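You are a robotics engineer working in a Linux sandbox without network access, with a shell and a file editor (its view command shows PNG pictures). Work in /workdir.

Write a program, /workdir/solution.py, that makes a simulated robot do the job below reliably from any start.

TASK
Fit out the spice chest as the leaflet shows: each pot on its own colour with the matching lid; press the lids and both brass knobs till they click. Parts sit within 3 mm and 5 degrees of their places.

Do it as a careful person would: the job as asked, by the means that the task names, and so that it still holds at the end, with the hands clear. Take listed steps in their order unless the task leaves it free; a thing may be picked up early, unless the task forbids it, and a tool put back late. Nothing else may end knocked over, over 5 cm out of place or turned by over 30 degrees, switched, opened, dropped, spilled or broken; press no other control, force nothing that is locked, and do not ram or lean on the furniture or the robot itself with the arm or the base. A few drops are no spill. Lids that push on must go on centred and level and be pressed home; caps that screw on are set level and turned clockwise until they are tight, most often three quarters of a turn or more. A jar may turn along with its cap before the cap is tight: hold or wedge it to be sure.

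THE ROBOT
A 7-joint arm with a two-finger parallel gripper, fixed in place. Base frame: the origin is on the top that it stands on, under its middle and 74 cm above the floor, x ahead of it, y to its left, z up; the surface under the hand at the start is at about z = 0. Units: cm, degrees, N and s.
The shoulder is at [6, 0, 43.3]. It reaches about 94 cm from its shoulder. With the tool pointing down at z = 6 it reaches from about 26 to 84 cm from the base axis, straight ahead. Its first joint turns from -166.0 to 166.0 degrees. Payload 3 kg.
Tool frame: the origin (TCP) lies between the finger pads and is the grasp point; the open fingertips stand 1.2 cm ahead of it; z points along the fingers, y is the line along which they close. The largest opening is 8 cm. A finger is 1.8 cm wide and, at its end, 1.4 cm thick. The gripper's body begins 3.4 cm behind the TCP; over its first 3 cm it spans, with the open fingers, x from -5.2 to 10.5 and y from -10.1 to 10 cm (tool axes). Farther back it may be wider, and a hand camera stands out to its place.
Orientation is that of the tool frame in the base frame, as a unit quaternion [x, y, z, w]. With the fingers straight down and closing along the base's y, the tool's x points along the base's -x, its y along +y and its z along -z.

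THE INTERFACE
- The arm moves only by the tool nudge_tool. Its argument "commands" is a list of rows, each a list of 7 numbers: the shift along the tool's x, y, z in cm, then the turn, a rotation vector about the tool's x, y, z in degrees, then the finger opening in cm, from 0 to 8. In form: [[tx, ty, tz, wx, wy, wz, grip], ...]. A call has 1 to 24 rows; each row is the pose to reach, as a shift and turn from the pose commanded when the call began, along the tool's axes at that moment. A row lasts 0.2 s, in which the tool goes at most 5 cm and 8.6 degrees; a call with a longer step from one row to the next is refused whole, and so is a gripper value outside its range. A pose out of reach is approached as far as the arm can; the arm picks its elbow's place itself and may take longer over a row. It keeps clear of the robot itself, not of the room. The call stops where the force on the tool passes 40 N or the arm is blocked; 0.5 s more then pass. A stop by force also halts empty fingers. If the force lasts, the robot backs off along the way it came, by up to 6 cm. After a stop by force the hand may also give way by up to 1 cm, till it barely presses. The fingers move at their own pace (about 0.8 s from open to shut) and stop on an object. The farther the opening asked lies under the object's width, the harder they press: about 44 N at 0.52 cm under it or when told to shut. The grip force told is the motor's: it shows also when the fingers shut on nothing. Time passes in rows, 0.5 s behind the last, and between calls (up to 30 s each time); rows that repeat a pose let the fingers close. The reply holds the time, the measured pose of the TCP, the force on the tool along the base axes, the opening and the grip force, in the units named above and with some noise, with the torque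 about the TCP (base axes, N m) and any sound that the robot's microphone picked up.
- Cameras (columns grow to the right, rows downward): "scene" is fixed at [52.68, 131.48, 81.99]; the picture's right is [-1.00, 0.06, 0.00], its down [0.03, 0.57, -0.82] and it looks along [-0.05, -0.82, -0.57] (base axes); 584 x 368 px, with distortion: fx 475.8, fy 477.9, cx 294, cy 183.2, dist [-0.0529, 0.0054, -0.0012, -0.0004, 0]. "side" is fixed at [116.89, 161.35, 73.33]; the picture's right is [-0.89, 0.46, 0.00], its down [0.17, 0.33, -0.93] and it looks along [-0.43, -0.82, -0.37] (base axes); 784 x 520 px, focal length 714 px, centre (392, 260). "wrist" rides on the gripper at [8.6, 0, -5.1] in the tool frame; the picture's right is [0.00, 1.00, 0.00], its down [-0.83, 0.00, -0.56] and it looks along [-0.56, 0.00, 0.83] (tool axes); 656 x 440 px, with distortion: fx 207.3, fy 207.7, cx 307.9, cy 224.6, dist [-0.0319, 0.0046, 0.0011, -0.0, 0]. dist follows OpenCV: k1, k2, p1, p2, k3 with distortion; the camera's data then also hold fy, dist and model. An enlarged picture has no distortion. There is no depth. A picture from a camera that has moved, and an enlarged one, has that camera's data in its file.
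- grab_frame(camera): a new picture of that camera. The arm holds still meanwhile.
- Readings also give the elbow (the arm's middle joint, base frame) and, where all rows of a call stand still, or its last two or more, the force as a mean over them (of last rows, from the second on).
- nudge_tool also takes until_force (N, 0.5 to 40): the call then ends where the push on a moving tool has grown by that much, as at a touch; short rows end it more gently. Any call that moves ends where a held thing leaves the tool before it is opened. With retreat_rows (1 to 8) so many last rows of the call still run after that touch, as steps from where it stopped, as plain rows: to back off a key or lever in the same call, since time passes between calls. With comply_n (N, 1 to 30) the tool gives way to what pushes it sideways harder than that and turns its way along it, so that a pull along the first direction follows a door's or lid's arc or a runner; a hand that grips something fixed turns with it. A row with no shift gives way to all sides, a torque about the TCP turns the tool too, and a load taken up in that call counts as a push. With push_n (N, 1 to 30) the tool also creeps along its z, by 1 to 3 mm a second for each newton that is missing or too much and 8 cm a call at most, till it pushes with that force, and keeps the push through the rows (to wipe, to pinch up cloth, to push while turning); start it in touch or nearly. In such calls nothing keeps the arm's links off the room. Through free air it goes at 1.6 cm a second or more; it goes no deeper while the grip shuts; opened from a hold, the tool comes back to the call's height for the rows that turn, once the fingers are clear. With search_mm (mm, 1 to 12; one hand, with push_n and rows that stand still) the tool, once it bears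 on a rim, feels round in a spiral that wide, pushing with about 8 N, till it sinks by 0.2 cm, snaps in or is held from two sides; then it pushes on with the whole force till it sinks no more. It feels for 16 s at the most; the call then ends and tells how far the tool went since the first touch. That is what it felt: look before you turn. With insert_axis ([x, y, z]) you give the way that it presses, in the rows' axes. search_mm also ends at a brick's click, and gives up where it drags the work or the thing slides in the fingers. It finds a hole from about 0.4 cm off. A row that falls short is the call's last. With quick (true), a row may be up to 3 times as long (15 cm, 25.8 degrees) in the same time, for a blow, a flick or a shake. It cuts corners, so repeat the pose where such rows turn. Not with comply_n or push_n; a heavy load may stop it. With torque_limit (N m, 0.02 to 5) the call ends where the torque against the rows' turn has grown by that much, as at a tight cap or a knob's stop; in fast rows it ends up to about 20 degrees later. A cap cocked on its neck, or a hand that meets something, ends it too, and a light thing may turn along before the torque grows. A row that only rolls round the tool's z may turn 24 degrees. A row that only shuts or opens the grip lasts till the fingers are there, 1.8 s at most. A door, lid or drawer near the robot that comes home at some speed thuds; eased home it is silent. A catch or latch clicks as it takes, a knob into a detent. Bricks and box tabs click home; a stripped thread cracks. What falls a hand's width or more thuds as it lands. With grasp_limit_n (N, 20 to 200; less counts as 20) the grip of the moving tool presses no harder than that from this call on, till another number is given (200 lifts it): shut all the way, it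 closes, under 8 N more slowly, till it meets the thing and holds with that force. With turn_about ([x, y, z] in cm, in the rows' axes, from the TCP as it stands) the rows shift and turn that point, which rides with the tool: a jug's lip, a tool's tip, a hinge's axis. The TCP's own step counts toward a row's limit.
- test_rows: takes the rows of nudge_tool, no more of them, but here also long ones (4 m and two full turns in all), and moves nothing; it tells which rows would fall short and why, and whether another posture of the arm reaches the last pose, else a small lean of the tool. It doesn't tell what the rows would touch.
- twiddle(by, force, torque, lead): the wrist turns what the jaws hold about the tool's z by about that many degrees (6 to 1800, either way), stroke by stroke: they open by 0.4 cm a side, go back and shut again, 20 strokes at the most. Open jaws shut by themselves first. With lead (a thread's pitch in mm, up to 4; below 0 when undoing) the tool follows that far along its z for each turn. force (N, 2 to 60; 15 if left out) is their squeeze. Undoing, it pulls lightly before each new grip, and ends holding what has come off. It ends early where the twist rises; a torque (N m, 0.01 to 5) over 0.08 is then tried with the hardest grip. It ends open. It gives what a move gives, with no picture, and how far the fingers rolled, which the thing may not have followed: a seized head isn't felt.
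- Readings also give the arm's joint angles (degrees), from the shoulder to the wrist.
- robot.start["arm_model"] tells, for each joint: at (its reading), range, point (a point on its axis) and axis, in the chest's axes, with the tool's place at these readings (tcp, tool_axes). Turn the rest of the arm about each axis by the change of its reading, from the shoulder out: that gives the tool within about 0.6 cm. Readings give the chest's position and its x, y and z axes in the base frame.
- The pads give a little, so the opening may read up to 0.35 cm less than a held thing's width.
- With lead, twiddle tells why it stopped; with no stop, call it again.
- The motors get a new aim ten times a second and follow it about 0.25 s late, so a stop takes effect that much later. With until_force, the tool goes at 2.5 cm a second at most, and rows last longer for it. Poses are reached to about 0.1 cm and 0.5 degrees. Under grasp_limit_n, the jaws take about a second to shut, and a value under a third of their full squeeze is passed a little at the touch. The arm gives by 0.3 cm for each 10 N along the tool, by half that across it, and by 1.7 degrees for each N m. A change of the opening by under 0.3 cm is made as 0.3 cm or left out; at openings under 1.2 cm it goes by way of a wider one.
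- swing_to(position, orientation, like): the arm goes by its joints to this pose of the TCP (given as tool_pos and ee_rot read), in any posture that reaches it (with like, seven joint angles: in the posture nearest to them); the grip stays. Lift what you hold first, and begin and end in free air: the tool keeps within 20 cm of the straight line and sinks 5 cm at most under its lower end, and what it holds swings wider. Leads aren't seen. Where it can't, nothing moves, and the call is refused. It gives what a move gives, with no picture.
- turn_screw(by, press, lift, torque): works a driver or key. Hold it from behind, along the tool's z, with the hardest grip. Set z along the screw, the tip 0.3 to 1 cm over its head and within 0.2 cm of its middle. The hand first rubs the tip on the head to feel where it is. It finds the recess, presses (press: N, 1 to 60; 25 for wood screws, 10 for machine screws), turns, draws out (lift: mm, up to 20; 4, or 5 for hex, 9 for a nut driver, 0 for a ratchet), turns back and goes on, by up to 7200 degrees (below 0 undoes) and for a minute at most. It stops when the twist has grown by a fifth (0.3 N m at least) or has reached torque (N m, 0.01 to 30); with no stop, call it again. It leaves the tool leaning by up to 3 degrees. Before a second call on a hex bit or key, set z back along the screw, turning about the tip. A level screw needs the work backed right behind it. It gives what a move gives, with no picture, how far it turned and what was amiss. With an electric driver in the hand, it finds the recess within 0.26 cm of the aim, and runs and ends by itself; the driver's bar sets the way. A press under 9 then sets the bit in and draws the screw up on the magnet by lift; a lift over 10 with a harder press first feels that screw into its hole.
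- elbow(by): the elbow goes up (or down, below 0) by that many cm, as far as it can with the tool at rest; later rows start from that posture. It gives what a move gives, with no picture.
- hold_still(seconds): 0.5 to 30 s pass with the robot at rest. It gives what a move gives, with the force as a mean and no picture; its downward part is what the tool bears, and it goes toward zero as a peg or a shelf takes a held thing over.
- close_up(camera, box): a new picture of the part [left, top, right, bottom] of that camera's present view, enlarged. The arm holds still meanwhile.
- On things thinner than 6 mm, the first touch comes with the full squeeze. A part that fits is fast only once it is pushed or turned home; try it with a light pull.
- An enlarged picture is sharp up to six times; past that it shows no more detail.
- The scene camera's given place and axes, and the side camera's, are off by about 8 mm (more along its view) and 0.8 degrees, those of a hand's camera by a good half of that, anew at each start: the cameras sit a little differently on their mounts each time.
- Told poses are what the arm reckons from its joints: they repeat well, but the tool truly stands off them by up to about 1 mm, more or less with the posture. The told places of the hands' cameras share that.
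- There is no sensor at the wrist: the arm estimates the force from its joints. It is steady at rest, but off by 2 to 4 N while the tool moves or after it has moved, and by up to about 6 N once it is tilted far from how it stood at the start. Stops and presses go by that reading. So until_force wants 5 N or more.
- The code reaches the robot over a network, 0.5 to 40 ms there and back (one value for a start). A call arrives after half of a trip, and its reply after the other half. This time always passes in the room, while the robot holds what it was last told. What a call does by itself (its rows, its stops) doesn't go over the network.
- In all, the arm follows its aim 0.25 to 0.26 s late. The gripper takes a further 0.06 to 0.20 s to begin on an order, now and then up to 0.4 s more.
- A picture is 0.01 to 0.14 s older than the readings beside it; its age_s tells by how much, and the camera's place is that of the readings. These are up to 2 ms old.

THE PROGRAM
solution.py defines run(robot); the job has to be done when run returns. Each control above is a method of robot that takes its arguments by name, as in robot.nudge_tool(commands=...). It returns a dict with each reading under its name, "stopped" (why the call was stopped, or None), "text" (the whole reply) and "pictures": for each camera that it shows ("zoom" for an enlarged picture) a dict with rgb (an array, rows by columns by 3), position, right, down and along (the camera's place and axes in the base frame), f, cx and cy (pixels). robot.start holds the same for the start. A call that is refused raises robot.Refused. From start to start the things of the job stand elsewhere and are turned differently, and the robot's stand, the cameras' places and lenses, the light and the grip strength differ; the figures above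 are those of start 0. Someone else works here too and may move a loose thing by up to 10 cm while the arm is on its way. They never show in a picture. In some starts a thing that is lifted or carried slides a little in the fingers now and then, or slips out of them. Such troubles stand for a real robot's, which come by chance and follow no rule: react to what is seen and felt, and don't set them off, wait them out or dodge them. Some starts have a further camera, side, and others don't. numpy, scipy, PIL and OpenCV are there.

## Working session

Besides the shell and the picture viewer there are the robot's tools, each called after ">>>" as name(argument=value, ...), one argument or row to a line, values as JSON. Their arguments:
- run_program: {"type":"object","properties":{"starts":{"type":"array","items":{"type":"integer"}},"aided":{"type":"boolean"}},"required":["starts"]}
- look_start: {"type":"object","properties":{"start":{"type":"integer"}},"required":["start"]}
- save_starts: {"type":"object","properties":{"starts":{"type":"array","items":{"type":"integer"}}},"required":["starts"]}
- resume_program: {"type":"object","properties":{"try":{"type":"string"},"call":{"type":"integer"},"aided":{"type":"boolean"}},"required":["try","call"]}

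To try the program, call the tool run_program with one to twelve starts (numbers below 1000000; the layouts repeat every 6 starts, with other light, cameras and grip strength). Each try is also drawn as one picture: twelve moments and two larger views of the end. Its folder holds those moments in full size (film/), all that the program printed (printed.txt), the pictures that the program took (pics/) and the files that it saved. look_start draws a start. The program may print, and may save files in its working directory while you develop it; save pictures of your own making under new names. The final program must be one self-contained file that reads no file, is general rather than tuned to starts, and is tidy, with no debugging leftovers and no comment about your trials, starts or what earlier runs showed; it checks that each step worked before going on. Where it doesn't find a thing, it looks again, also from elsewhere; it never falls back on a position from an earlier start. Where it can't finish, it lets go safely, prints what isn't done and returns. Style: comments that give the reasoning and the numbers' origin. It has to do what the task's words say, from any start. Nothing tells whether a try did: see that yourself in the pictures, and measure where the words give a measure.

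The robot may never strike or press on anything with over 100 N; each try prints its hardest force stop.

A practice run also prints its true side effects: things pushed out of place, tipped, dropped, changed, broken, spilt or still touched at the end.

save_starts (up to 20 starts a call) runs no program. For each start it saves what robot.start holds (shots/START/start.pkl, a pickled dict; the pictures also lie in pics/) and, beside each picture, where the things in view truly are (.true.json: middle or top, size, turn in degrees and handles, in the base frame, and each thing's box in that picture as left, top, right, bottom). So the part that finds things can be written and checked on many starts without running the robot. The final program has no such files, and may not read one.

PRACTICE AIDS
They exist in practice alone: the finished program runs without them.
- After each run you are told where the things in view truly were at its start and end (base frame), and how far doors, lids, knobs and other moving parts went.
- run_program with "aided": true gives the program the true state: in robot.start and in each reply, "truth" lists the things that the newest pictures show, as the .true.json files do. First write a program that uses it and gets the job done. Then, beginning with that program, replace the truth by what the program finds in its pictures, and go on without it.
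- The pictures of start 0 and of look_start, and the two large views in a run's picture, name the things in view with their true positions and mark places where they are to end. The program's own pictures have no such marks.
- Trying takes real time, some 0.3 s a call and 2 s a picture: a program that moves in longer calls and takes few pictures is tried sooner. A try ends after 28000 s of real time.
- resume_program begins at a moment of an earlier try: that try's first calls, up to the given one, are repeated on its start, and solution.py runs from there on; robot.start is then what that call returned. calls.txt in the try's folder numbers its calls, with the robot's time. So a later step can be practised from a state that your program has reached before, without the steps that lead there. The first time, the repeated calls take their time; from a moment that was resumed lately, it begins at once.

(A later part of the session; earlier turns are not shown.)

>>> run_program(
  starts=[60,61,62,63,64,65],
  aided=true,
)

```text
start 60: the program ran to its end; ended at 1908 s after 1168 calls; force stops 0; side effects: none; picture: runs/041_start60/film.png
truly, at the start (base frame, cm): teak chest base middle [50.6, 21.3, 3.0], turned -138.0 degrees; long divider middle [49.4, -14.1, 2.1], turned -144.0 degrees; short divider middle [44.7, -7.6, 2.1], turned -144.0 degrees; short divider middle [47.0, -10.8, 2.1], turned -144.0 degrees; brown spice pot middle [83.3, 31.0, 2.5], turned -164.0 degrees; red spice pot middle [76.9, 23.7, 2.5], turned -171.0 degrees; yellow spice pot middle [59.3, 40.9, 2.5], turned -132.0 degrees; green spice pot middle [68.7, 30.7, 2.5], turned -132.0 degrees; black spice pot middle [67.2, 43.1, 2.5], turned -133.0 degrees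; chest cover middle [63.6, 7.5, 3.9], turned -134.0 degrees; white spice pot middle [57.6, 54.1, 2.5], turned -165.0 degrees; red pot lid middle [21.1, 0.2, 1.1], turned -111.0 degrees; brown pot lid middle [29.5, 23.9, 1.1], turned -163.0 degrees; white pot lid middle [30.0, -2.4, 1.1], turned -136.0 degrees; green pot lid middle [26.7, 6.8, 1.1], turned -140.0 degrees; black pot lid middle [37.3, 5.7, 1.1], turned -169.0 degrees
truly, at the end (base frame, cm): teak chest base middle [50.6, 21.3, 3.0], turned -138.0 degrees; long divider middle [50.6, 21.3, 3.6], turned 42.0 degrees; short divider middle [53.0, 23.4, 3.6], turned -48.0 degrees; short divider middle [48.2, 19.1, 3.6], turned 132.0 degrees; brown spice pot middle [48.0, 14.5, 4.5], turned 20.0 degrees; red spice pot middle [57.5, 23.2, 4.5], turned 171.0 degrees; yellow spice pot middle [53.0, 18.9, 4.5], turned -50.0 degrees; green spice pot middle [48.5, 23.7, 4.5], turned 38.0 degrees; black spice pot middle [43.6, 19.3, 4.5], turned -91.0 degrees; chest cover middle [50.7, 21.3, 8.1], turned -138.0 degrees; white spice pot middle [53.2, 28.1, 4.5], turned -168.0 degrees; red pot lid middle [57.5, 23.2, 7.5], turned -167.0 degrees; brown pot lid middle [48.0, 14.5, 7.5], turned 12.0 degrees; white pot lid middle [53.2, 28.1, 7.5], turned -93.0 degrees; green pot lid middle [48.5, 23.7, 7.5], turned -110.0 degrees; black pot lid middle [43.6, 19.3, 7.5], turned -158.0 degrees

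start 61: the program ran to its end; ended at 2959 s after 1658 calls; force stops 0; side effects: none; picture: runs/041_start61/film.png
truly, at the start (base frame, cm): teak chest base middle [40.4, -20.5, 3.0], turned -179.0 degrees; long divider middle [21.1, -41.3, 2.1], turned -178.0 degrees; short divider middle [20.7, -33.3, 2.1], turned -178.0 degrees; short divider middle [20.9, -37.3, 2.1], turned -178.0 degrees; brown spice pot middle [78.9, -31.6, 2.5], turned -164.0 degrees; red spice pot middle [69.9, -31.3, 2.5], turned -166.0 degrees; yellow spice pot middle [56.0, -3.0, 2.5], turned -161.0 degrees; green spice pot middle [60.8, -16.1, 2.5], turned 178.0 degrees; black spice pot middle [68.7, -9.9, 2.5], turned -179.0 degrees; chest cover middle [50.7, -38.2, 3.9], turned 180.0 degrees; white spice pot middle [79.6, -15.2, 2.5], turned 153.0 degrees; red pot lid middle [17.1, -6.3, 1.1], turned -171.0 degrees; brown pot lid middle [28.5, -5.9, 1.1], turned 174.0 degrees; white pot lid middle [10.6, -27.4, 1.1], turned -167.0 degrees; green pot lid middle [17.7, -14.6, 1.1], turned -143.0 degrees; black pot lid middle [20.8, -23.9, 1.1], turned -174.0 degrees
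truly, at the end (base frame, cm): teak chest base middle [40.4, -20.5, 3.0], turned -179.0 degrees; long divider middle [40.5, -20.5, 3.6], turned -179.0 degrees; short divider middle [37.2, -20.5, 3.6], turned -89.0 degrees; short divider middle [43.7, -20.4, 3.6], turned 91.0 degrees; brown spice pot middle [34.2, -23.9, 4.5], turned 111.0 degrees; red spice pot middle [47.1, -23.6, 4.5], turned -180.0 degrees; yellow spice pot middle [40.6, -23.7, 4.5], turned 154.0 degrees; green spice pot middle [40.5, -17.1, 4.5], turned -105.0 degrees; black spice pot middle [33.9, -17.3, 4.5], turned 123.0 degrees; chest cover middle [40.5, -20.5, 8.1], turned -179.0 degrees; white spice pot middle [47.0, -17.0, 4.5], turned -163.0 degrees; red pot lid middle [47.1, -23.6, 7.5], turned 161.0 degrees; brown pot lid middle [34.2, -23.9, 7.5], turned 161.0 degrees; white pot lid middle [47.0, -17.0, 7.5], turned -13.0 degrees; green pot lid middle [40.5, -17.1, 7.5], turned -166.0 degrees; black pot lid middle [33.9, -17.3, 7.5], turned 172.0 degrees

start 62: the program ran to its end; ended at 4422 s after 2087 calls; force stops 0; side effects: none; picture: runs/041_start62/film.png
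truly, at the start (base frame, cm): teak chest base middle [49.7, 20.6, 3.0], turned -141.0 degrees; long divider middle [42.4, -12.4, 2.1], turned -148.0 degrees; short divider middle [38.2, -5.6, 2.1], turned -148.0 degrees; short divider middle [40.3, -9.0, 2.1], turned -148.0 degrees; brown spice pot middle [79.6, 41.7, 2.5], turned -165.0 degrees; red spice pot middle [76.7, 25.5, 2.5], turned -120.0 degrees; yellow spice pot middle [60.1, 39.8, 2.5], turned -133.0 degrees; green spice pot middle [64.1, 33.2, 2.5], turned -148.0 degrees; black spice pot middle [53.0, 47.9, 2.5], turned -105.0 degrees; chest cover middle [64.9, 7.9, 3.9], turned -137.0 degrees; white spice pot middle [61.2, 54.8, 2.5], turned -130.0 degrees; red pot lid middle [19.4, 0.3, 1.1], turned -148.0 degrees; brown pot lid middle [31.9, 26.0, 1.1], turned -164.0 degrees; white pot lid middle [33.4, -0.2, 1.1], turned -124.0 degrees; green pot lid middle [20.1, 11.2, 1.1], turned -170.0 degrees; black pot lid middle [36.9, 6.3, 1.1], turned -131.0 degrees
truly, at the end (base frame, cm):

start 63: the program ran to its end; ended at 3616 s after 2377 calls; force stops 11, the hardest at 53 N; side effects: none; picture: runs/041_start63/film.png
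truly, at the start (base frame, cm): teak chest base middle [48.1, 20.8, 3.0], turned -139.0 degrees; long divider middle [41.9, -13.7, 2.1], turned -136.0 degrees; short divider middle [36.3, -7.9, 2.1], turned -136.0 degrees; short divider middle [39.1, -10.8, 2.1], turned -136.0 degrees; brown spice pot middle [82.6, 31.8, 2.5], turned -140.0 degrees; red spice pot middle [70.9, 38.0, 2.5], turned -140.0 degrees; yellow spice pot middle [47.2, 38.0, 2.5], turned -134.0 degrees; green spice pot middle [61.4, 37.5, 2.5], turned -125.0 degrees; black spice pot middle [56.8, 49.2, 2.5], turned -113.0 degrees; chest cover middle [65.3, 7.7, 3.9], turned -133.0 degrees; white spice pot middle [72.2, 54.4, 2.5], turned -159.0 degrees; red pot lid middle [20.4, -1.9, 1.1], turned -111.0 degrees; brown pot lid middle [30.8, 11.2, 1.1], turned -125.0 degrees; white pot lid middle [33.6, 0.0, 1.1], turned -136.0 degrees; green pot lid middle [27.2, 21.6, 1.1], turned -156.0 degrees; black pot lid middle [38.7, 4.4, 1.1], turned -135.0 degrees
truly, at the end (base frame, cm): teak chest base middle [48.2, 20.9, 3.0], turned -139.0 degrees; long divider middle [48.2, 20.9, 3.6], turned -139.0 degrees; short divider middle [50.7, 23.0, 3.6], turned -49.0 degrees; short divider middle [45.7, 18.7, 3.6], turned -49.0 degrees; brown spice pot middle [45.6, 14.2, 4.5], turned 52.0 degrees; red spice pot middle [55.4, 22.8, 4.5], turned -177.0 degrees; yellow spice pot middle [51.5, 27.9, 4.5], turned -157.0 degrees; green spice pot middle [46.2, 23.2, 4.5], turned -35.0 degrees; black spice pot middle [41.1, 19.0, 4.5], turned -71.0 degrees; chest cover middle [48.5, 20.6, 10.4], turned -134.0 degrees; white spice pot middle [51.5, 27.9, 9.5], turned -163.0 degrees; red pot lid middle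 [55.4, 22.8, 7.5], turned -85.0 degrees; brown pot lid middle [45.6, 14.2, 7.5], turned -130.0 degrees; white pot lid middle [33.6, 0.0, 1.1], turned -136.0 degrees; green pot lid middle [46.2, 23.2, 7.5], turned 35.0 degrees; black pot lid middle [41.1, 19.0, 7.5], turned -153.0 degrees

start 64: the program ran to its end; ended at 4657 s after 3125 calls; force stops 1, the hardest at 40 N; side effects: sc pot green on the floor; picture: runs/041_start64/film.png
truly, at the start (base frame, cm): teak chest base middle [48.8, 20.3, 3.0], turned -135.0 degrees; long divider middle [42.1, -13.3, 2.1], turned -145.0 degrees; short divider middle [37.5, -6.7, 2.1], turned -145.0 degrees; short divider middle [39.8, -10.0, 2.1], turned -145.0 degrees; brown spice pot middle [77.8, 45.1, 2.5], turned -119.0 degrees; red spice pot middle [73.4, 36.3, 2.5], turned -104.0 degrees; yellow spice pot middle [53.1, 41.7, 2.5], turned -144.0 degrees; green spice pot middle [59.4, 38.0, 2.5], turned -135.0 degrees; black spice pot middle [67.0, 41.4, 2.5], turned -138.0 degrees; chest cover middle [63.3, 10.5, 3.9], turned -139.0 degrees; white spice pot middle [64.1, 50.7, 2.5], turned -133.0 degrees; red pot lid middle [18.6, 14.1, 1.1], turned -167.0 degrees; brown pot lid middle [35.6, 26.8, 1.1], turned -168.0 degrees; white pot lid middle [32.6, 0.2, 1.1], turned -130.0 degrees; green pot lid middle [24.9, 3.2, 1.1], turned -113.0 degrees; black pot lid middle [39.3, 4.2, 1.1], turned -132.0 degrees
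truly, at the end (base frame, cm): teak chest base middle [48.8, 20.3, 3.0], turned -135.0 degrees; long divider middle [48.8, 20.3, 3.6], turned -135.0 degrees; short divider middle [51.1, 22.7, 3.6], turned -45.0 degrees; short divider middle [46.5, 18.1, 3.6], turned -45.0 degrees; brown spice pot middle [46.6, 13.5, 4.5], turned 60.0 degrees; red spice pot middle [55.7, 22.6, 4.5], turned 120.0 degrees; yellow spice pot middle [51.2, 18.1, 4.5], turned 156.0 degrees; green spice pot middle [-30.5, 121.9, -71.6], turned -143.0 degrees; black spice pot middle [41.9, 18.1, 4.5], turned 98.0 degrees; chest cover middle [48.8, 20.3, 8.1], turned -135.0 degrees; white spice pot middle [51.1, 27.3, 4.5], turned -90.0 degrees; red pot lid middle [55.7, 22.6, 7.5], turned -166.0 degrees; brown pot lid middle [46.6, 13.5, 7.5], turned -79.0 degrees; white pot lid middle [51.1, 27.3, 7.5], turned -66.0 degrees; green pot lid middle [24.9, 3.2, 1.1], turned -113.0 degrees; black pot lid middle [41.9, 18.1, 7.5], turned 139.0 degrees

start 65: the program ran to its end; ended at 2619 s after 1458 calls; force stops 0; side effects: none; picture: runs/041_start65/film.png
truly, at the start (base frame, cm): teak chest base middle [50.2, -18.6, 3.0], turned 172.0 degrees; long divider middle [21.8, -40.3, 2.1], turned -176.0 degrees; short divider middle [21.2, -32.4, 2.1], turned -176.0 degrees; short divider middle [21.5, -36.3, 2.1], turned -176.0 degrees; brown spice pot middle [82.3, -26.1, 2.5], turned 176.0 degrees; red spice pot middle [76.1, -35.4, 2.5], turned -160.0 degrees; yellow spice pot middle [69.5, -8.9, 2.5], turned -171.0 degrees; green spice pot middle [72.5, -24.1, 2.5], turned 179.0 degrees; black spice pot middle [78.5, -11.7, 2.5], turned -160.0 degrees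; chest cover middle [54.4, -38.8, 3.9], turned 171.0 degrees; white spice pot middle [86.9, -5.5, 2.5], turned -176.0 degrees; red pot lid middle [23.1, -7.7, 1.1], turned -169.0 degrees; brown pot lid middle [38.4, -3.2, 1.1], turned -143.0 degrees; white pot lid middle [22.6, -25.3, 1.1], turned -164.0 degrees; green pot lid middle [22.9, -15.9, 1.1], turned 164.0 degrees; black pot lid middle [29.8, -22.9, 1.1], turned 180.0 degrees
truly, at the end (base frame, cm): teak chest base middle [50.2, -18.6, 3.0], turned 172.0 degrees; long divider middle [50.1, -18.6, 3.6], turned 172.0 degrees; short divider middle [46.9, -18.2, 3.6], turned -98.0 degrees; short divider middle [53.4, -19.0, 3.6], turned -98.0 degrees; brown spice pot middle [43.4, -20.9, 4.5], turned 140.0 degrees; red spice pot middle [56.2, -22.7, 4.5], turned 178.0 degrees; yellow spice pot middle [49.9, -21.8, 4.5], turned 137.0 degrees; green spice pot middle [50.7, -15.4, 4.5], turned 39.0 degrees; black spice pot middle [44.1, -14.5, 4.5], turned -83.0 degrees; chest cover middle [50.1, -18.6, 8.1], turned 172.0 degrees; white spice pot middle [95.6, -15.5, 2.5], turned -90.0 degrees; red pot lid middle [56.2, -22.7, 7.5], turned -177.0 degrees; brown pot lid middle [43.4, -20.9, 7.5], turned -150.0 degrees; white pot lid middle [22.6, -25.3, 1.1], turned -164.0 degrees; green pot lid middle [50.7, -15.4, 7.5], turned -161.0 degrees; black pot lid middle [44.1, -14.5, 7.5], turned 172.0 degrees
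```

```bash
cd /workdir && for s in 60 61 62 63 64 65; do echo "== $s"; grep "^DROP\|^TROUBLE\|^RESULT\|^SUMMARY\|NOWAY\|Traceback" runs/041_start$s/log.txt | cut -c1-160 | head -50; done
```

```text
== 60
DROP long divider f0.65 (53.30 8.67 9.82 y40.22 t1.5) #69
TROUBLE long divider it slipped out of the fingers (52.71 8.19 12.84 y40.4 l0.4) 0.0
DROP first short divider f0.90 (47.72 15.54 11.68 y123.98 t22.9) #242
TROUBLE first short divider it slipped out of the fingers (47.65 18.00 14.87 y124.0 l-7.6) 0.0
TROUBLE first short divider things aren't as they were last seen (47.25 13.56 12.87 y120.9 l-9.1) 4.54
DROP brown pot f0.38 (74.07 26.90 8.36 y-62.13 t7.5) #402
TROUBLE brown pot it slipped out of the fingers (73.90 26.32 13.30 y132.8 l14.7) 0.0
TROUBLE yellow pot it slipped out of the fingers (59.20 40.88 10.94 y75.0 l0.1) 0.0
DROP green pot f0.26 (61.17 30.12 9.58 y4.26 t35.8) #624
TROUBLE green pot it slipped out of the fingers (63.96 29.71 13.37 y63.7 l8.8) 0.0
DROP brown lid f0.59 (41.45 20.60 10.59 y-1.25 t11.4) #730
TROUBLE brown lid it slipped out of the fingers (41.70 21.04 12.87 y28.9 l18.6) 0.0
DROP yellow lid f0.25 (39.76 -8.04 6.80 y13.24 t20.2) #797
TROUBLE yellow lid it slipped out of the fingers (39.01 -7.93 9.21 y-15.1 l7.8) 0.0
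DROP red lid f0.32 (27.20 -1.41 7.33 y-4.48 t41.7) #864
TROUBLE red lid it slipped out of the fingers (27.02 0.20 9.28 y-4.5 l22.4) 0.0
SUMMARY [('long divider', True), ('first short divider', True), ('brown pot', True), ('green pot', True), ('brown lid', True), ('yellow lid', True), ('red lid',
== 61
DROP long divider f0.90 (38.89 -21.99 10.99 y0.21 t22.1) #67
TROUBLE long divider it slipped out of the fingers (38.76 -23.13 13.78 y0.1 l5.3) 0.0
TROUBLE long divider things aren't as they were last seen (41.30 -8.72 12.76 y-91.2 l66.2) 1.77
TROUBLE long divider things aren't as they were last seen (41.45 5.99 12.83 y88.7 l66.3) 1.77
TROUBLE long divider it has slid in the fingers (40.06 -20.51 14.22 y1.0 l-0.0) 0.41
DROP first short divider f0.11 (22.79 -32.04 7.68 y-7.97 t8.6) #322
TROUBLE first short divider it slipped out of the fingers (25.24 -32.25 10.98 y-8.1 l-7.7) 0.0
TROUBLE first short divider it slipped out of the fingers (15.40 -32.01 12.46 y-18.1 l-25.7) 0.0
DROP second short divider f0.59 (11.12 -41.28 7.10 y1.15 t2.3) #383
TROUBLE first short divider it slipped out of the fingers (13.92 -41.36 10.14 y1.1 l-1.6) 0.0
TROUBLE first short divider things aren't as they were last seen (41.34 -8.49 10.21 y-89.9 l60.2) 1.77
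DROP brown pot f0.00 (78.50 -33.51 7.51 y1.49 t22.8) #664
TROUBLE brown pot it slipped out of the fingers (78.78 -31.60 11.99 y133.3 l20.8) 0.0
DROP green pot f0.11 (58.48 -17.31 7.88 y1.97 t8.3) #841
TROUBLE green pot it slipped out of the fingers (58.78 -16.63 12.53 y32.1 l6.4) 0.0
DROP white pot f0.00 (82.04 -15.87 7.82 y-2.20 t32.8) #901
TROUBLE white pot it slipped out of the fingers (79.58 -15.26 11.81 y25.0 l-23.2) 0.0
TROUBLE white pot things aren't as they were last seen (85.99 -14.27 11.29 y165.0 l28.0) 5.95
DROP brown lid f0.08 (31.14 -7.33 6.73 y-0.08 t16.0) #990
TROUBLE brown lid it slipped out of the fingers (31.85 -7.51 9.09 y-29.0 l42.4) 0.0
DROP yellow lid f0.22 (11.07 -33.46 7.65 y11.84 t33.9) #1058
TROUBLE yellow lid it slipped out of the fingers (9.70 -33.04 9.71 y-83.9 l11.2) 0.0
DROP green lid f0.00 (21.08 -17.11 5.90 y0.30 t11.1) #1183
TROUBLE green lid it slipped out of the fingers (20.65 -17.44 8.34 y-44.7 l30.4) 0.0
DROP white lid f0.30 (21.32 -31.32 8.23 y16.15 t26.7) #1250
TROUBLE white lid it slipped out of the fingers (22.39 -31.50 10.44 y-53.7 l33.5) 0.0
DROP cover f0.00 (50.57 -38.09 6.98 y-0.47 t0.5) #1325
TROUBLE cover it slipped out of the fingers (50.63 -38.14 13.92 y-0.7 l0.5) 0.0
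DROP first knob f0.89 (23.98 -23.14 12.71 y-56.60 t31.6) #1400
TROUBLE first knob it slipped out of the fingers (23.96 -24.18 14.47 y10.1 l-15.2) 0.0
DROP second knob f0.00 (-4.27 -24.49 6.22 y-0.13 t2.6) #1523
TROUBLE second knob it slipped out of the fingers (-4.42 -24.57 8.41 y-120.2 l30.1) 0.0
TROUBLE second knob it slipped out of the fingers (-0.40 -28.64 6.21 y-60.1 l48.0) 0.0
SUMMARY [('long divider', True), ('first short divider', True), ('second short divider', True), ('brown pot', True), ('green pot', True), ('white pot', True), (
== 62
DROP long divider f0.00 (42.30 -12.09 7.55 y31.73 t4.6) #67
TROUBLE long divider it slipped out of the fingers (41.86 -12.69 10.52 y31.8 l-0.2) 0.0
DROP first short divider f0.32 (44.71 -12.12 7.37 y21.03 t7.8) #100
TROUBLE long divider it slipped out of the fingers (47.50 -11.41 10.08 y21.1 l5.8) 0.0
TROUBLE long divider it slipped out of the fingers (37.78 -18.38 2.00 y31.8 l0.2) 0.0
DROP first knob f0.94 (28.31 -14.29 7.97 y1.04 t23.4) #192
TROUBLE long divider it slipped out of the fingers (28.20 -15.32 9.91 y-47.1 l39.6) 0.0
DROP second short divider f0.18 (41.93 0.74 7.17 y54.86 t5.3) #237
TROUBLE long divider it slipped out of the fingers (43.20 2.74 10.30 y54.9 l-3.9) 0.0
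TROUBLE long divider there is no room for the hand (43.73 -4.46 31.02 y-6.9 l30.1) 0.0
TROUBLE long divider there is no room for the hand (44.47 -7.13 30.99 y-10.8 l29.4) 0.0
TROUBLE long divider there is no room for the hand (44.54 -7.00 31.01 y-10.6 l29.4) 0.0
TROUBLE long divider there is no room for the hand (44.45 -7.27 31.00 y-10.7 l29.4) 0.0
TROUBLE long divider there is no room for the hand (44.48 -7.18 31.03 y-10.8 l29.3) 0.0
TROUBLE long divider there is no room for the hand (44.44 -7.13 30.98 y-10.7 l29.6) 0.0
TROUBLE long divider there is no room for the hand (44.44 -7.21 30.99 y-10.8 l29.3) 0.0
RESULT long divider STUCK None #432
TROUBLE first short divider things aren't as they were last seen (36.77 42.51 14.19 y-9.5 l-23.5) 1.84
TROUBLE first short divider things aren't as they were last seen (34.08 41.30 10.86 y149.9 l53.9) 1.76
TROUBLE first short divider things aren't as they were last seen (37.78 43.81 13.71 y-21.4 l-26.6) 1.84
RESULT first short divider STUCK None #683
TROUBLE second short divider it slipped out of the fingers (38.65 37.30 1.94 y153.3 l47.9) 0.0
TROUBLE second short divider it slipped out of the fingers (38.02 36.67 1.98 y153.1 l48.1) 0.0
TROUBLE second short divider it slipped out of the fingers (38.26 36.59 1.95 y153.0 l48.0) 0.0
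TROUBLE second short divider it slipped out of the fingers (37.97 35.98 1.96 y153.5 l48.2) 0.0
TROUBLE second short divider it slipped out of the fingers (37.64 35.39 1.96 y153.1 l48.0) 0.0
TROUBLE second short divider it slipped out of the fingers (39.76 37.35 1.94 y-167.5 l48.1) 0.0
TROUBLE second short divider it slipped out of the fingers (39.94 36.70 1.96 y-168.1 l48.2) 0.0
TROUBLE second short divider it slipped out of the fingers (40.13 35.88 1.94 y-168.8 l48.0) 0.0
RESULT second short divider STUCK None #979
TROUBLE brown pot things aren't as they were last seen (76.29 40.89 11.25 y-164.9 l27.9) 6.05
TROUBLE brown pot there is no room for the hand (67.38 39.38 31.00 y32.8 l12.2) 6.05
TROUBLE brown pot there is no room for the hand (67.41 39.30 31.02 y32.7 l12.2) 6.05
TROUBLE brown pot there is no room for the hand (67.45 39.51 30.94 y32.4 l12.1) 6.05
TROUBLE brown pot there is no room for the hand (67.42 39.35 30.99 y32.7 l12.0) 6.05
TROUBLE brown pot there is no room for the hand (67.38 39.49 31.01 y32.6 l11.9) 6.05
TROUBLE brown pot there is no room for the hand (67.43 39.40 30.99 y32.4 l12.3) 6.05
TROUBLE brown pot there is no room for the hand (67.37 39.50 31.02 y32.7 l12.1) 6.05
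TROUBLE brown pot there is no room for the hand (67.38 39.49 30.98 y32.4 l12.1) 6.05
TROUBLE brown pot there is no room for the hand (67.49 39.48 31.00 y32.7 l12.2) 6.05
TROUBLE brown pot there is no room for the hand (67.47 39.50 30.99 y32.9 l12.2) 6.05
TROUBLE brown pot there is no room for the hand (67.37 39.39 31.03 y32.7 l12.3) 6.05
RESULT brown pot STUCK None #1129
DROP red pot f0.00 (78.34 27.25 7.64 y3.79 t28.8) #1169
TROUBLE red pot it slipped out of the fingers (76.76 25.61 11.78 y58.5 l-27.7) 0.0
TROUBLE red pot there is no room for the hand (64.39 43.81 30.97 y36.9 l12.1) 0.0
TROUBLE red pot there is no room for the hand (75.81 21.31 31.05 y17.0 l11.9) 0.0
TROUBLE red pot there is no room for the hand (67.22 39.83 31.04 y33.3 l12.1) 0.0
TROUBLE red pot there is no room for the hand (64.42 43.76 31.00 y36.9 l12.2) 0.0
TROUBLE red pot there is no room for the hand (75.87 21.18 30.99 y16.8 l12.1) 0.0
== 63
DROP long divider f0.27 (46.23 -5.83 8.29 y43.57 t0.2) #72
TROUBLE long divider it slipped out of the fingers (45.72 -6.36 11.29 y43.4 l0.1) 0.0
DROP first short divider f0.00 (38.91 -10.71 7.50 y44.34 t0.1) #177
TROUBLE first short divider it slipped out of the fingers (40.77 -9.01 10.48 y44.2 l-0.3) 0.0
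DROP yellow pot f0.51 (50.08 28.01 9.86 y-24.33 t1.7) #316
TROUBLE yellow pot it slipped out of the fingers (49.94 28.04 14.67 y65.7 l-0.6) 0.0
TROUBLE yellow pot things aren't as they were last seen (9.68 26.77 6.74 y90.0 l67.5) 6.1
TROUBLE yellow pot things aren't as they were last seen (9.63 27.41 6.04 y89.8 l71.7) 6.1
TROUBLE yellow pot things aren't as they were last seen (2.07 26.71 6.27 y89.8 l71.1) 6.1
TROUBLE yellow pot things aren't as they were last seen (2.57 25.30 6.45 y90.0 l67.0) 6.1
TROUBLE yellow pot things aren't as they were last seen (0.33 27.26 7.36 y90.0 l71.7) 6.1
TROUBLE yellow pot the fingers can't get round it (2.35 27.43 8.17 y89.9 l62.6) 6.1
TROUBLE yellow pot the fingers can't get round it (3.76 28.11 8.00 y89.9 l68.5) 6.1
TROUBLE yellow pot things aren't as they were last seen (5.21 27.18 8.03 y90.1 l61.5) 6.1
TROUBLE yellow pot things aren't as they were last seen (5.73 28.17 6.76 y89.9 l72.3) 6.1
TROUBLE yellow pot things aren't as they were last seen (0.03 26.86 6.48 y90.1 l71.7) 6.1
TROUBLE yellow pot the fingers can't get round it (3.27 27.45 6.96 y89.9 l69.5) 6.1
RESULT yellow pot STUCK (3.20 17.29 7.66 y90.0 l-53.2) #939
DROP red pot f0.13 (70.03 37.62 7.97 y-4.05 t17.7) #955
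TROUBLE red pot it slipped out of the fingers (69.74 36.19 12.63 y70.9 l-17.4) 0.0
DROP green pot f0.00 (57.85 38.53 8.73 y-5.78 t49.6) #1039
TROUBLE green pot it slipped out of the fingers (61.35 37.43 11.81 y98.6 l-13.2) 0.0
TROUBLE white pot it has slid in the fingers (51.43 27.64 11.50 y-3.2 l35.1) 4.76
TROUBLE white pot it has slid in the fingers (51.15 27.83 11.47 y86.6 l-0.6) 4.73
TROUBLE white pot it has slid in the fingers (51.11 27.64 11.42 y86.4 l-0.4) 4.73
TROUBLE white pot it won't go in (50.44 27.23 10.72 y87.0 l-9.1) 4.76
TROUBLE white pot it has slid in the fingers (51.15 27.73 11.19 y86.4 l-0.6) 4.7
TROUBLE white pot it has slid in the fingers (51.17 27.76 11.45 y86.0 l-0.4) 4.76
TROUBLE white pot it has slid in the fingers (51.37 27.74 11.62 y86.4 l-1.7) 4.76
TROUBLE white pot it has slid in the fingers (51.13 27.70 11.39 y85.9 l-0.5) 4.73
TROUBLE white pot it has slid in the fingers (51.12 27.77 11.43 y86.4 l-0.4) 4.73
TROUBLE white pot it won't go in (50.65 27.05 10.65 y86.2 l-0.6) 4.76
TROUBLE white pot it has slid in the fingers (51.13 27.76 11.42 y86.3 l-0.3) 4.76
TROUBLE white pot it has slid in the fingers (51.18 27.73 11.30 y86.5 l-0.4) 4.7
RESULT white pot STUCK (51.18 27.78 7.00 y-18.49 t0.4) #1900
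DROP brown lid f0.19 (32.09 13.07 7.47 y0.33 t20.5) #1918
TROUBLE brown lid it slipped out of the fingers (33.06 13.19 9.77 y43.1 l35.2) 0.0
DROP red lid f0.77 (25.31 -3.69 9.85 y2.35 t42.2) #1981
TROUBLE red lid it slipped out of the fingers (25.79 -2.00 11.71 y2.4 l36.8) 0.0
TROUBLE cover it won't go in (47.74 20.43 13.59 y40.1 l3.8) 2.13
TROUBLE cover it has slid in the fingers (48.80 21.04 13.74 y27.1 l41.4) 2.16
NOWAY (48.44 20.93 19.58 y26.5 l41.3) [ 29.1  32.3  -2.1 108.8  -1.   80.4   2. ] (59.17 5.30 13.90 y41.4 l0.0)
TROUBLE cover the way isn't clear (48.44 20.93 19.58 y26.5 l41.3) 2.16
NOWAY (48.34 21.19 26.59 y26.5 l41.3) [ 29.   25.2  -1.9 108.4  -1.2  87.9   2.2] (34.17 31.28 13.90 y41.4 l0.0)
TROUBLE cover the way isn't clear (48.34 21.19 26.59 y26.5 l41.3) 2.16
NOWAY (48.33 21.20 26.61 y26.5 l41.3) [ 29.1  25.1  -1.9 108.4  -1.2  87.9   2.2] (42.17 38.21 13.90 y41.4 l0.0)
TROUBLE cover the way isn't clear (48.33 21.20 26.61 y26.5 l41.3) 2.16
NOWAY (48.33 21.20 26.61 y26.5 l41.3) [ 29.1  25.1  -1.9 108.4  -1.2  87.9   2.2] (59.17 5.30 13.90 y41.4 l0.0)
TROUBLE cover the way isn't clear (48.33 21.20 26.61 y26.5 l41.3) 2.16
NOWAY (48.33 21.21 26.61 y26.5 l41.3) [ 29.1  25.1  -1.9 108.4  -1.2  87.9   2.2] (34.17 31.28 13.90 y41.4 l0.0)
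== 64
DROP long divider f0.46 (49.07 0.23 9.02 y38.76 t12.1) #61
TROUBLE long divider it slipped out of the fingers (48.21 0.18 11.89 y38.9 l-6.0) 0.0
DROP first short divider f0.00 (39.64 -10.13 7.55 y33.21 t1.5) #179
TROUBLE first short divider it slipped out of the fingers (42.03 -8.64 10.54 y33.2 l0.3) 0.0
DROP second short divider f0.64 (48.66 9.69 9.79 y98.99 t5.6) #251
TROUBLE second short divider it slipped out of the fingers (48.49 12.28 12.93 y99.1 l-3.0) 0.0
DROP brown pot f0.78 (77.12 46.01 7.97 y-0.53 t14.0) #351
TROUBLE brown pot it slipped out of the fingers (77.64 44.89 12.77 y-149.9 l25.8) 0.0
DROP yellow pot f0.00 (53.22 41.62 7.12 y-0.19 t2.5) #409
TROUBLE yellow pot it slipped out of the fingers (53.06 41.64 11.81 y104.8 l0.0) 0.0
DROP red pot f0.00 (73.49 36.61 7.16 y-0.03 t6.4) #467
TROUBLE red pot it slipped out of the fingers (73.38 36.14 11.84 y74.8 l-6.3) 0.0
DROP black pot f0.00 (65.97 43.28 7.61 y-3.11 t28.0) #526
TROUBLE black pot it slipped out of the fingers (66.98 41.28 11.80 y78.3 l-20.5) 0.0
DROP green pot f0.00 (58.24 36.80 7.34 y1.13 t17.4) #632
TROUBLE green pot it slipped out of the fingers (59.30 37.89 11.84 y73.6 l15.3) 0.0
RESULT green pot MISSING the green pot isn't to be seen None #932
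DROP white pot f0.00 (64.34 51.83 7.16 y0.28 t8.8) #947
TROUBLE white pot it slipped out of the fingers (64.04 51.22 11.81 y89.7 l-7.6) 0.0
DROP black lid f0.99 (43.37 17.08 14.33 y-21.09 t36.0) #1122
TROUBLE black lid it slipped out of the fingers (43.00 18.40 16.22 y32.3 l14.6) 0.0
DROP white lid f0.48 (35.62 1.45 9.03 y-5.79 t38.7) #1249
TROUBLE white lid it slipped out of the fingers (36.40 0.13 10.95 y-5.8 l31.5) 0.0
DROP cover f0.33 (63.22 10.39 7.67 y41.12 t1.9) #1326
TROUBLE cover it slipped out of the fingers (63.19 10.61 14.58 y41.0 l0.5) 0.0
TROUBLE first knob the fingers can't get round it (20.99 7.52 6.29 y14.8 l54.1) 3.22
TROUBLE first knob the fingers can't get round it (20.90 7.55 6.31 y14.7 l54.0) 3.22
TROUBLE first knob the fingers can't get round it (20.96 7.60 6.28 y14.9 l54.1) 3.22
TROUBLE first knob the fingers can't get round it (20.96 7.56 6.30 y15.0 l53.9) 3.22
TROUBLE first knob the fingers can't get round it (20.93 7.60 6.29 y14.9 l54.1) 3.22
TROUBLE first knob the fingers can't get round it (20.92 7.48 6.30 y14.9 l54.0) 3.22
TROUBLE first knob the fingers can't get round it (20.94 7.52 6.34 y15.0 l53.8) 3.22
TROUBLE first knob the fingers can't get round it (20.96 7.58 6.31 y15.1 l53.8) 3.22
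TROUBLE first knob the fingers can't get round it (20.95 7.56 6.34 y15.1 l54.1) 3.22
TROUBLE first knob it won't go in (39.98 11.17 8.60 y44.9 l-2.4) 1.68
TROUBLE first knob it won't go in (40.02 11.06 8.49 y45.1 l-2.9) 1.65
RESULT first knob STUCK (39.92 11.00 6.10 y-104.95 t0.3) #1865
DROP second knob f0.00 (21.26 -4.96 4.52 y-1.51 t28.0) #1883
TROUBLE second knob it slipped out of the fingers (22.48 -5.17 6.31 y-1.5 l79.6) 0.0
TROUBLE second knob it won't go in (57.67 28.61 8.75 y45.2 l20.7) 1.65
TROUBLE second knob it won't go in (57.76 28.62 8.86 y45.0 l21.7) 1.65
TROUBLE second knob it won't go in (57.68 28.62 8.82 y44.9 l23.3) 1.65
TROUBLE second knob it won't go in (57.75 28.68 8.79 y44.6 l28.2) 1.65
TROUBLE second knob it won't go in (57.72 28.59 8.91 y45.5 l27.9) 1.65
TROUBLE second knob it won't go in (57.85 28.64 8.94 y44.8 l28.0) 1.65
TROUBLE second knob it won't go in (57.78 28.74 8.86 y44.6 l27.6) 1.65
TROUBLE second knob it won't go in (57.74 28.71 8.81 y45.3 l27.4) 1.65
TROUBLE second knob it won't go in (57.74 28.71 8.90 y44.7 l25.6) 1.65
RESULT second knob STUCK (57.72 28.67 6.09 y-120.35 t0.1) #3120
SUMMARY [('long divider', True), ('first short divider', True), ('second short divider', True), ('brown pot', True), ('yellow pot', True), ('red pot', True), ('
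== 65
DROP long divider f0.00 (21.93 -40.59 7.47 y4.52 t1.6) #67
TROUBLE long divider it slipped out of the fingers (21.17 -40.47 10.50 y4.5 l-0.2) 0.0
DROP first short divider f0.00 (21.39 -36.59 7.72 y4.96 t5.3) #143
TROUBLE first short divider it slipped out of the fingers (24.12 -36.34 10.50 y5.0 l4.8) 0.0
DROP brown pot f0.00 (83.04 -26.50 7.19 y-0.50 t8.9) #303
TROUBLE brown pot it slipped out of the fingers (82.34 -26.11 11.97 y135.0 l18.5) 0.0
TROUBLE brown pot things aren't as they were last seen (82.49 -26.87 11.23 y165.0 l28.2) 5.97
DROP yellow pot f0.00 (69.79 -8.70 7.09 y0.12 t5.0) #381
TROUBLE yellow pot it slipped out of the fingers (69.57 -9.04 11.82 y30.2 l-3.8) 0.0
DROP black pot f0.56 (60.94 -18.25 11.45 y34.58 t34.6) #491
TROUBLE black pot it slipped out of the fingers (61.88 -15.68 15.35 y60.8 l34.0) 0.0
TROUBLE black pot things aren't as they were last seen (63.35 -15.99 13.94 y30.4 l16.8) 6.11
TROUBLE black pot things aren't as they were last seen (63.73 -15.29 13.33 y46.3 l25.0) 6.11
TROUBLE black pot things aren't as they were last seen (61.33 -17.58 13.88 y-127.8 l2.1) 6.11
TROUBLE black pot the fingers can't get round it (61.17 -17.85 13.49 y73.9 l-3.6) 6.11
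TROUBLE black pot things aren't as they were last seen (61.48 -17.26 13.15 y-90.3 l-0.3) 6.11
DROP green pot f0.37 (65.16 -24.23 10.46 y14.03 t38.4) #666
TROUBLE green pot it slipped out of the fingers (66.02 -21.35 14.16 y30.1 l23.7) 0.0
DROP white pot f0.00 (87.13 -7.67 7.61 y-0.22 t27.0) #760
TROUBLE white pot it slipped out of the fingers (86.97 -5.39 11.92 y146.9 l22.7) 0.0
TROUBLE white pot there is no room for the hand (75.56 -22.17 30.98 y-17.5 l12.1) 0.0
TROUBLE white pot there is no room for the hand (75.56 -22.19 31.01 y-17.5 l12.1) 0.0
TROUBLE white pot there is no room for the hand (75.55 -22.33 30.99 y-17.9 l12.0) 0.0
TROUBLE white pot there is no room for the hand (78.86 -2.31 31.09 y-1.8 l11.9) 0.0
TROUBLE white pot there is no room for the hand (78.86 -2.32 30.98 y-1.8 l11.9) 0.0
TROUBLE white pot there is no room for the hand (78.92 -2.37 31.00 y-1.8 l11.9) 0.0
TROUBLE white pot there is no room for the hand (75.36 -22.43 30.98 y-17.8 l12.1) 0.0
TROUBLE white pot there is no room for the hand (75.40 -22.43 30.95 y-17.8 l12.1) 0.0
TROUBLE white pot there is no room for the hand (75.53 -22.32 30.96 y-17.6 l12.0) 0.0
TROUBLE white pot there is no room for the hand (75.48 -22.21 30.98 y-18.0 l12.3) 0.0
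TROUBLE white pot there is no room for the hand (75.54 -22.37 31.02 y-17.7 l12.1) 0.0
RESULT white pot STUCK None #983
DROP green lid f0.79 (26.09 -20.53 9.80 y2.33 t24.7) #1124
TROUBLE green lid it slipped out of the fingers (27.12 -20.08 12.06 y-43.5 l31.7) 0.0
DROP cover f0.00 (54.09 -38.88 7.03 y170.71 t3.3) #1196
TROUBLE cover it slipped out of the fingers (54.51 -38.90 13.89 y-9.5 l3.4) 0.0
DROP first knob f0.47 (8.82 -39.54 8.37 y-0.54 t8.9) #1267
TROUBLE first knob it slipped out of the fingers (9.05 -39.97 10.53 y-89.9 l34.4) 0.0
DROP second knob f0.00 (7.11 -19.31 4.64 y3.10 t33.6) #1361
TROUBLE second knob it slipped out of the fingers (6.82 -20.65 6.34 y-92.4 l80.6) 0.0
SUMMARY [('long divider', True), ('first short divider', True), ('brown pot', True), ('yellow pot', True), ('black pot', True), ('green pot', True), ('white pot
```

```bash
cd /workdir && cat dev/x22.py && cat fn.sh && grep "^SUMMARY" runs/041_start6[0145]/log.txt | cut -c1-600; wc -l src/*.py
```

```text
RATE={'divider':.8,'pot':.5,'lid':.4,'cover':.5,'knob':.6}
def _run(robot):
    job=Job(robot); S,H,A=job.scene,job.hand,job.scene.arm
    rng=np.random.default_rng(int(time.time()*1e6)%1000000)
    todo={t:max(0,rng.uniform(-.7,1)) for t in job.order if rng.random()<RATE[t.name.split()[-1]]}
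    swing=A.swing; dropped={}
    def sw(pose,joints=None):
        th=H.load
        if th in todo and joints is not None:
            f=todo.pop(th); j=A.joints+f*(joints-A.joints)
            if f: swing(A.forward(j)[0],j)
            for _ in range(50):
                g=frame(A.aim[:3,3],rng.uniform(0,8 if th is S.cover else 25 if th.shape.period else 50)*toward(rng.uniform(0,360)))@frame(-A.aim[:3,3])@A.aim
                if job.planner.crowding(th,g,5)<.3 and A.strain(g)<3 and S.has_room(th,g@H.hold,.5): A.move(g); break
            A.set_grip(H.plan.opening); log('DROP',th.name,'f%.2f'%f,P(A.pose@H.hold),'#%d'%robot.n); A.set_grip(0); dropped[th]=robot.n
            return False
        return swing(pose,joints)
    A.swing=sw
    for _ in range(6):
        try: job.work(); res='STUCK'
        except Missing as e: res='MISSING '+str(e)
        th=job.next_part()
        if th is None: break
        log('RESULT',th.name,res,P(th.pose),'#%d'%robot.n)
        job.leave(); H.load=None; job.shaken=False
        for t in {th,*S.missing()}:
            gone=[t]+[l for l,p in job.unpressed.items() if p is t]+(S.knobs if t is S.cover else [])
            job.order=[o for o in job.order if o not in gone]
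            if t in S.parts: S.parts.remove(t)
            if t.pose is None:
                S.things.remove(t)
                for k in (S.pots,S.lids):
                    for c in [c for c in k if k[c] is t]: del k[c]
    log('SUMMARY',[(t.name,t in S.fitted) for t in dropped])
    job.leave()
def print(*a,**k):
    if k: _print(*a,**k)
f () 
{ 
    sed -n "$2p" runs/${RUN:-025}_start$1/log.txt | grep -v "inspect BASE\|locate BASE\|way [0-9]\|test every\|^   turned" | sed -E 's/ F \[.*\] op/ op/; s/ t [0-9.]+ / /; s/\{.until_force.: ([0-9]+)[.0]*\}/u\1/; s/([0-9]\.[0-9])[0-9]([ )])/\1\2/g; s/ +/ /g' | cut -c1-${3:-130}
}
g () 
{ 
    sed -n "$2p" runs/${RUN}_start$1/log.txt | grep -v "firm \|way [0-9]\|test every" | sed -E 's/ M \[[^]]*\]//; s/ t [0-9.]+ / /; s/\{.until_force.: ([0-9]+)[.0]*\}/u\1/; s/ +/ /g; s/as was asked.*commande//' | cut -c1-${3:-150}
}
runs/041_start60/log.txt:SUMMARY [('long divider', True), ('first short divider', True), ('brown pot', True), ('green pot', True), ('brown lid', True), ('yellow lid', True), ('red lid', True)]
runs/041_start61/log.txt:SUMMARY [('long divider', True), ('first short divider', True), ('second short divider', True), ('brown pot', True), ('green pot', True), ('white pot', True), ('brown lid', True), ('yellow lid', True), ('green lid', True), ('white lid', True), ('cover', True), ('first knob', True), ('second knob', True)]
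runs/041_start64/log.txt:SUMMARY [('long divider', True), ('first short divider', True), ('second short divider', True), ('brown pot', True), ('yellow pot', True), ('red pot', True), ('black pot', True), ('green pot', False), ('white pot', True), ('black lid', True), ('white lid', True), ('cover', True), ('second knob', False)]
runs/041_start65/log.txt:SUMMARY [('long divider', True), ('first short divider', True), ('brown pot', True), ('yellow pot', True), ('black pot', True), ('green pot', True), ('white pot', False), ('green lid', True), ('cover', True), ('first knob', True), ('second knob', True)]
   371 src/a_geom.py
   441 src/b_vision.py
   212 src/c_arm.py
   394 src/d_scene.py
   443 src/e_job.py
   146 src/f_job.py
  2007 total
```

```bash
cd /workdir && cat src/f_job.py
```

```text
# --------------------------------------------------------------------------------------- job

class Job:
    """Works through the leaflet, always at the first step that isn't done."""

    def __init__(self, robot):
        self.troubles = (Trouble, robot.Refused)
        self.scene = Scene(Arm(robot))
        self.planner = Planner(self.scene)
        self.hand = Hand(self.scene, self.planner)
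        scene = self.scene
        self.order = [*scene.dividers, *scene.pots.values(), *scene.lids.values(), scene.cover, *scene.knobs]
        self.homes = {}                       # each part's pose on the base
        # What each lid and knob has yet to be pressed onto.
        self.unpressed = dict(zip([*scene.lids.values(), *scene.knobs], [*scene.pots.values(), *scene.pins]))
        self.silent = []                      # those that were pressed, but gave no click
        self.seatings = Counter()
        self.shaken = False                   # whether there was a trouble since the chest was last looked over

    def prepare(self):
        scene = self.scene
        scene.calibrate()
        homes = [upright(0, 0, FLOOR)] + [upright(side * PITCH / 2, 0, FLOOR, 90) for side in SIDES]
        homes += [upright(*scene.spots[colour], z) for z in (FLOOR, FLOOR + POT_HEIGHT - PLUG) for colour in COLOURS]
        homes += [upright(0, 0, WALL_TOP)] + [upright(side * PIN_X, 0, WALL_TOP + TAB) for side in SIDES]
        self.homes = dict(zip(self.order, homes))
        log('CAL', offset(np.eye(4), scene.camera.error), P(scene.base.pose))

    def seat(self, thing):
        """Where a part goes; a lid or knob follows its pot or pin."""
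        seat = self.scene.base.pose @ self.homes[thing]
        if thing in self.unpressed:
            seat[:2, 3] = self.unpressed[thing].pose[:2, 3]
        return seat

    def is_in(self, thing):
        return thing in self.scene.fitted and thing not in self.unpressed

    def is_off(self, thing, allowed):
        """Whether a pot, open or under its lid, stands off its spot. Slots and pins leave other parts no such play."""
        return thing.shape in (POT, LID) and apart(thing.pose, self.seat(thing)) > allowed

    def next_part(self):
        """Of the 3 mm allowed, 0.8 are kept for the camera's error. A pot is centred anew three times at most."""
        return next((thing for thing in self.order
                     if not self.is_in(thing) or self.is_off(thing, 0.22) and self.seatings[thing] < 4), None)

    def put_in(self, thing):
        hand, scene, anchor = self.hand, self.scene, self.unpressed.get(thing)
        hand.take(thing, lambda: self.planner.carry(thing, self.seat(thing)))
        hand.bring_over(anchor)
        seat = self.seat(thing)
        hand.sink(seat)
        if anchor:
            hand.push(16, 28)
        hand.let_go()
        thing.shift_to(seat)
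        if anchor and not hand.arm.clicked:
            log('NOTE tips')
            hand.press_home(thing)
            self.silent += [] if hand.arm.clicked else [thing]
        scene.confirm(thing)
        scene.fitted.append(thing)
        self.seatings[thing] += 1
        self.unpressed.pop(thing, None)
        log('SEATED', thing.name, offset(self.seat(thing), thing.pose))
        if anchor in self.order:               # from now on a pot goes with its lid
            self.order.remove(anchor)
            thing.riders = [anchor]

    def advance(self, thing):
        """Brings a part one step nearer to its place."""
        hand, planner = self.hand, self.planner
        self.scene.survey()
        if not planner.can_grasp(thing):
            hand.take(thing, lambda: planner.turn_up(thing))
            hand.set_down()
        elif thing not in self.scene.fitted and (spot := planner.stop_over(thing, self.seat(thing))) is not None:
            hand.take(thing, lambda: planner.carry(thing, spot))
            hand.set_down()
        else:
            self.put_in(thing)
            if self.next_part() is self.scene.cover:       # a last look at what the cover will shut in
                self.scene.inspect()

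    def make_room(self, thing):
        """Puts the nearest loose part that stands within a hand's breadth aside. Tells whether there was one."""
        gaps = {other: other.distance(thing.skin).min() for other in self.order
                if other is not thing and other not in self.scene.fitted and tilt_of(other.pose) < 4}
        for other in sorted(gaps, key=gaps.get):
            if gaps[other] < 9 and np.isfinite(self.planner.put_aside(other).cost):
                self.hand.take(other, lambda: self.planner.put_aside(other))
                self.hand.set_down()
                return True
        return False

    def work(self):
        """Goes on till all is done, or one part has taken a dozen goes."""
        goes = Counter()
        while (thing := self.next_part()) and goes[thing] < 12:
            try:
                if self.shaken and self.homes:
                    self.hand.free()
                    self.scene.inspect()
                    self.shaken = False
                    continue
                if not self.homes:
                    self.prepare()
                try:
                    self.advance(thing)
                except Cramped:
                    log('CRAMPED', thing.name)
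                    if not self.make_room(thing):
                        if thing not in self.scene.fitted:         # a fresh look may show it otherwise
                            self.scene.lose(thing)
                        raise
            except self.troubles as trouble:
                log('TROUBLE', thing.name, trouble, P(self.hand.arm.pose), self.hand.arm.opening)
                print(f"{thing.name}: {trouble}")
                self.shaken = True
            goes[thing] += 1

    def leave(self):
        """Lowers whatever is still held onto what is under it, and takes the hand away."""
        hand, arm = self.hand, self.hand.arm
        if hand.holds():
            hand.feel_down(arm.pose[2, 3], last_stretch=arm.pose[2, 3])
            hand.let_go()
        arm.move(raised(arm.aim, max(0, 22 - arm.pose[2, 3])))

    def report(self):
        undone = [thing.name for thing in self.order if not self.is_in(thing) or self.is_off(thing, 0.3)]
        undone += [f"{thing.name} (no click)" for thing in self.silent]
        print("Not done: " + ", ".join(undone) if undone else "The spice chest is fitted out.")


def run(robot):
    job = Job(robot)
    try:
        job.work()
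    except Missing as missing:
        print(missing)
    job.leave()
    job.report()
```

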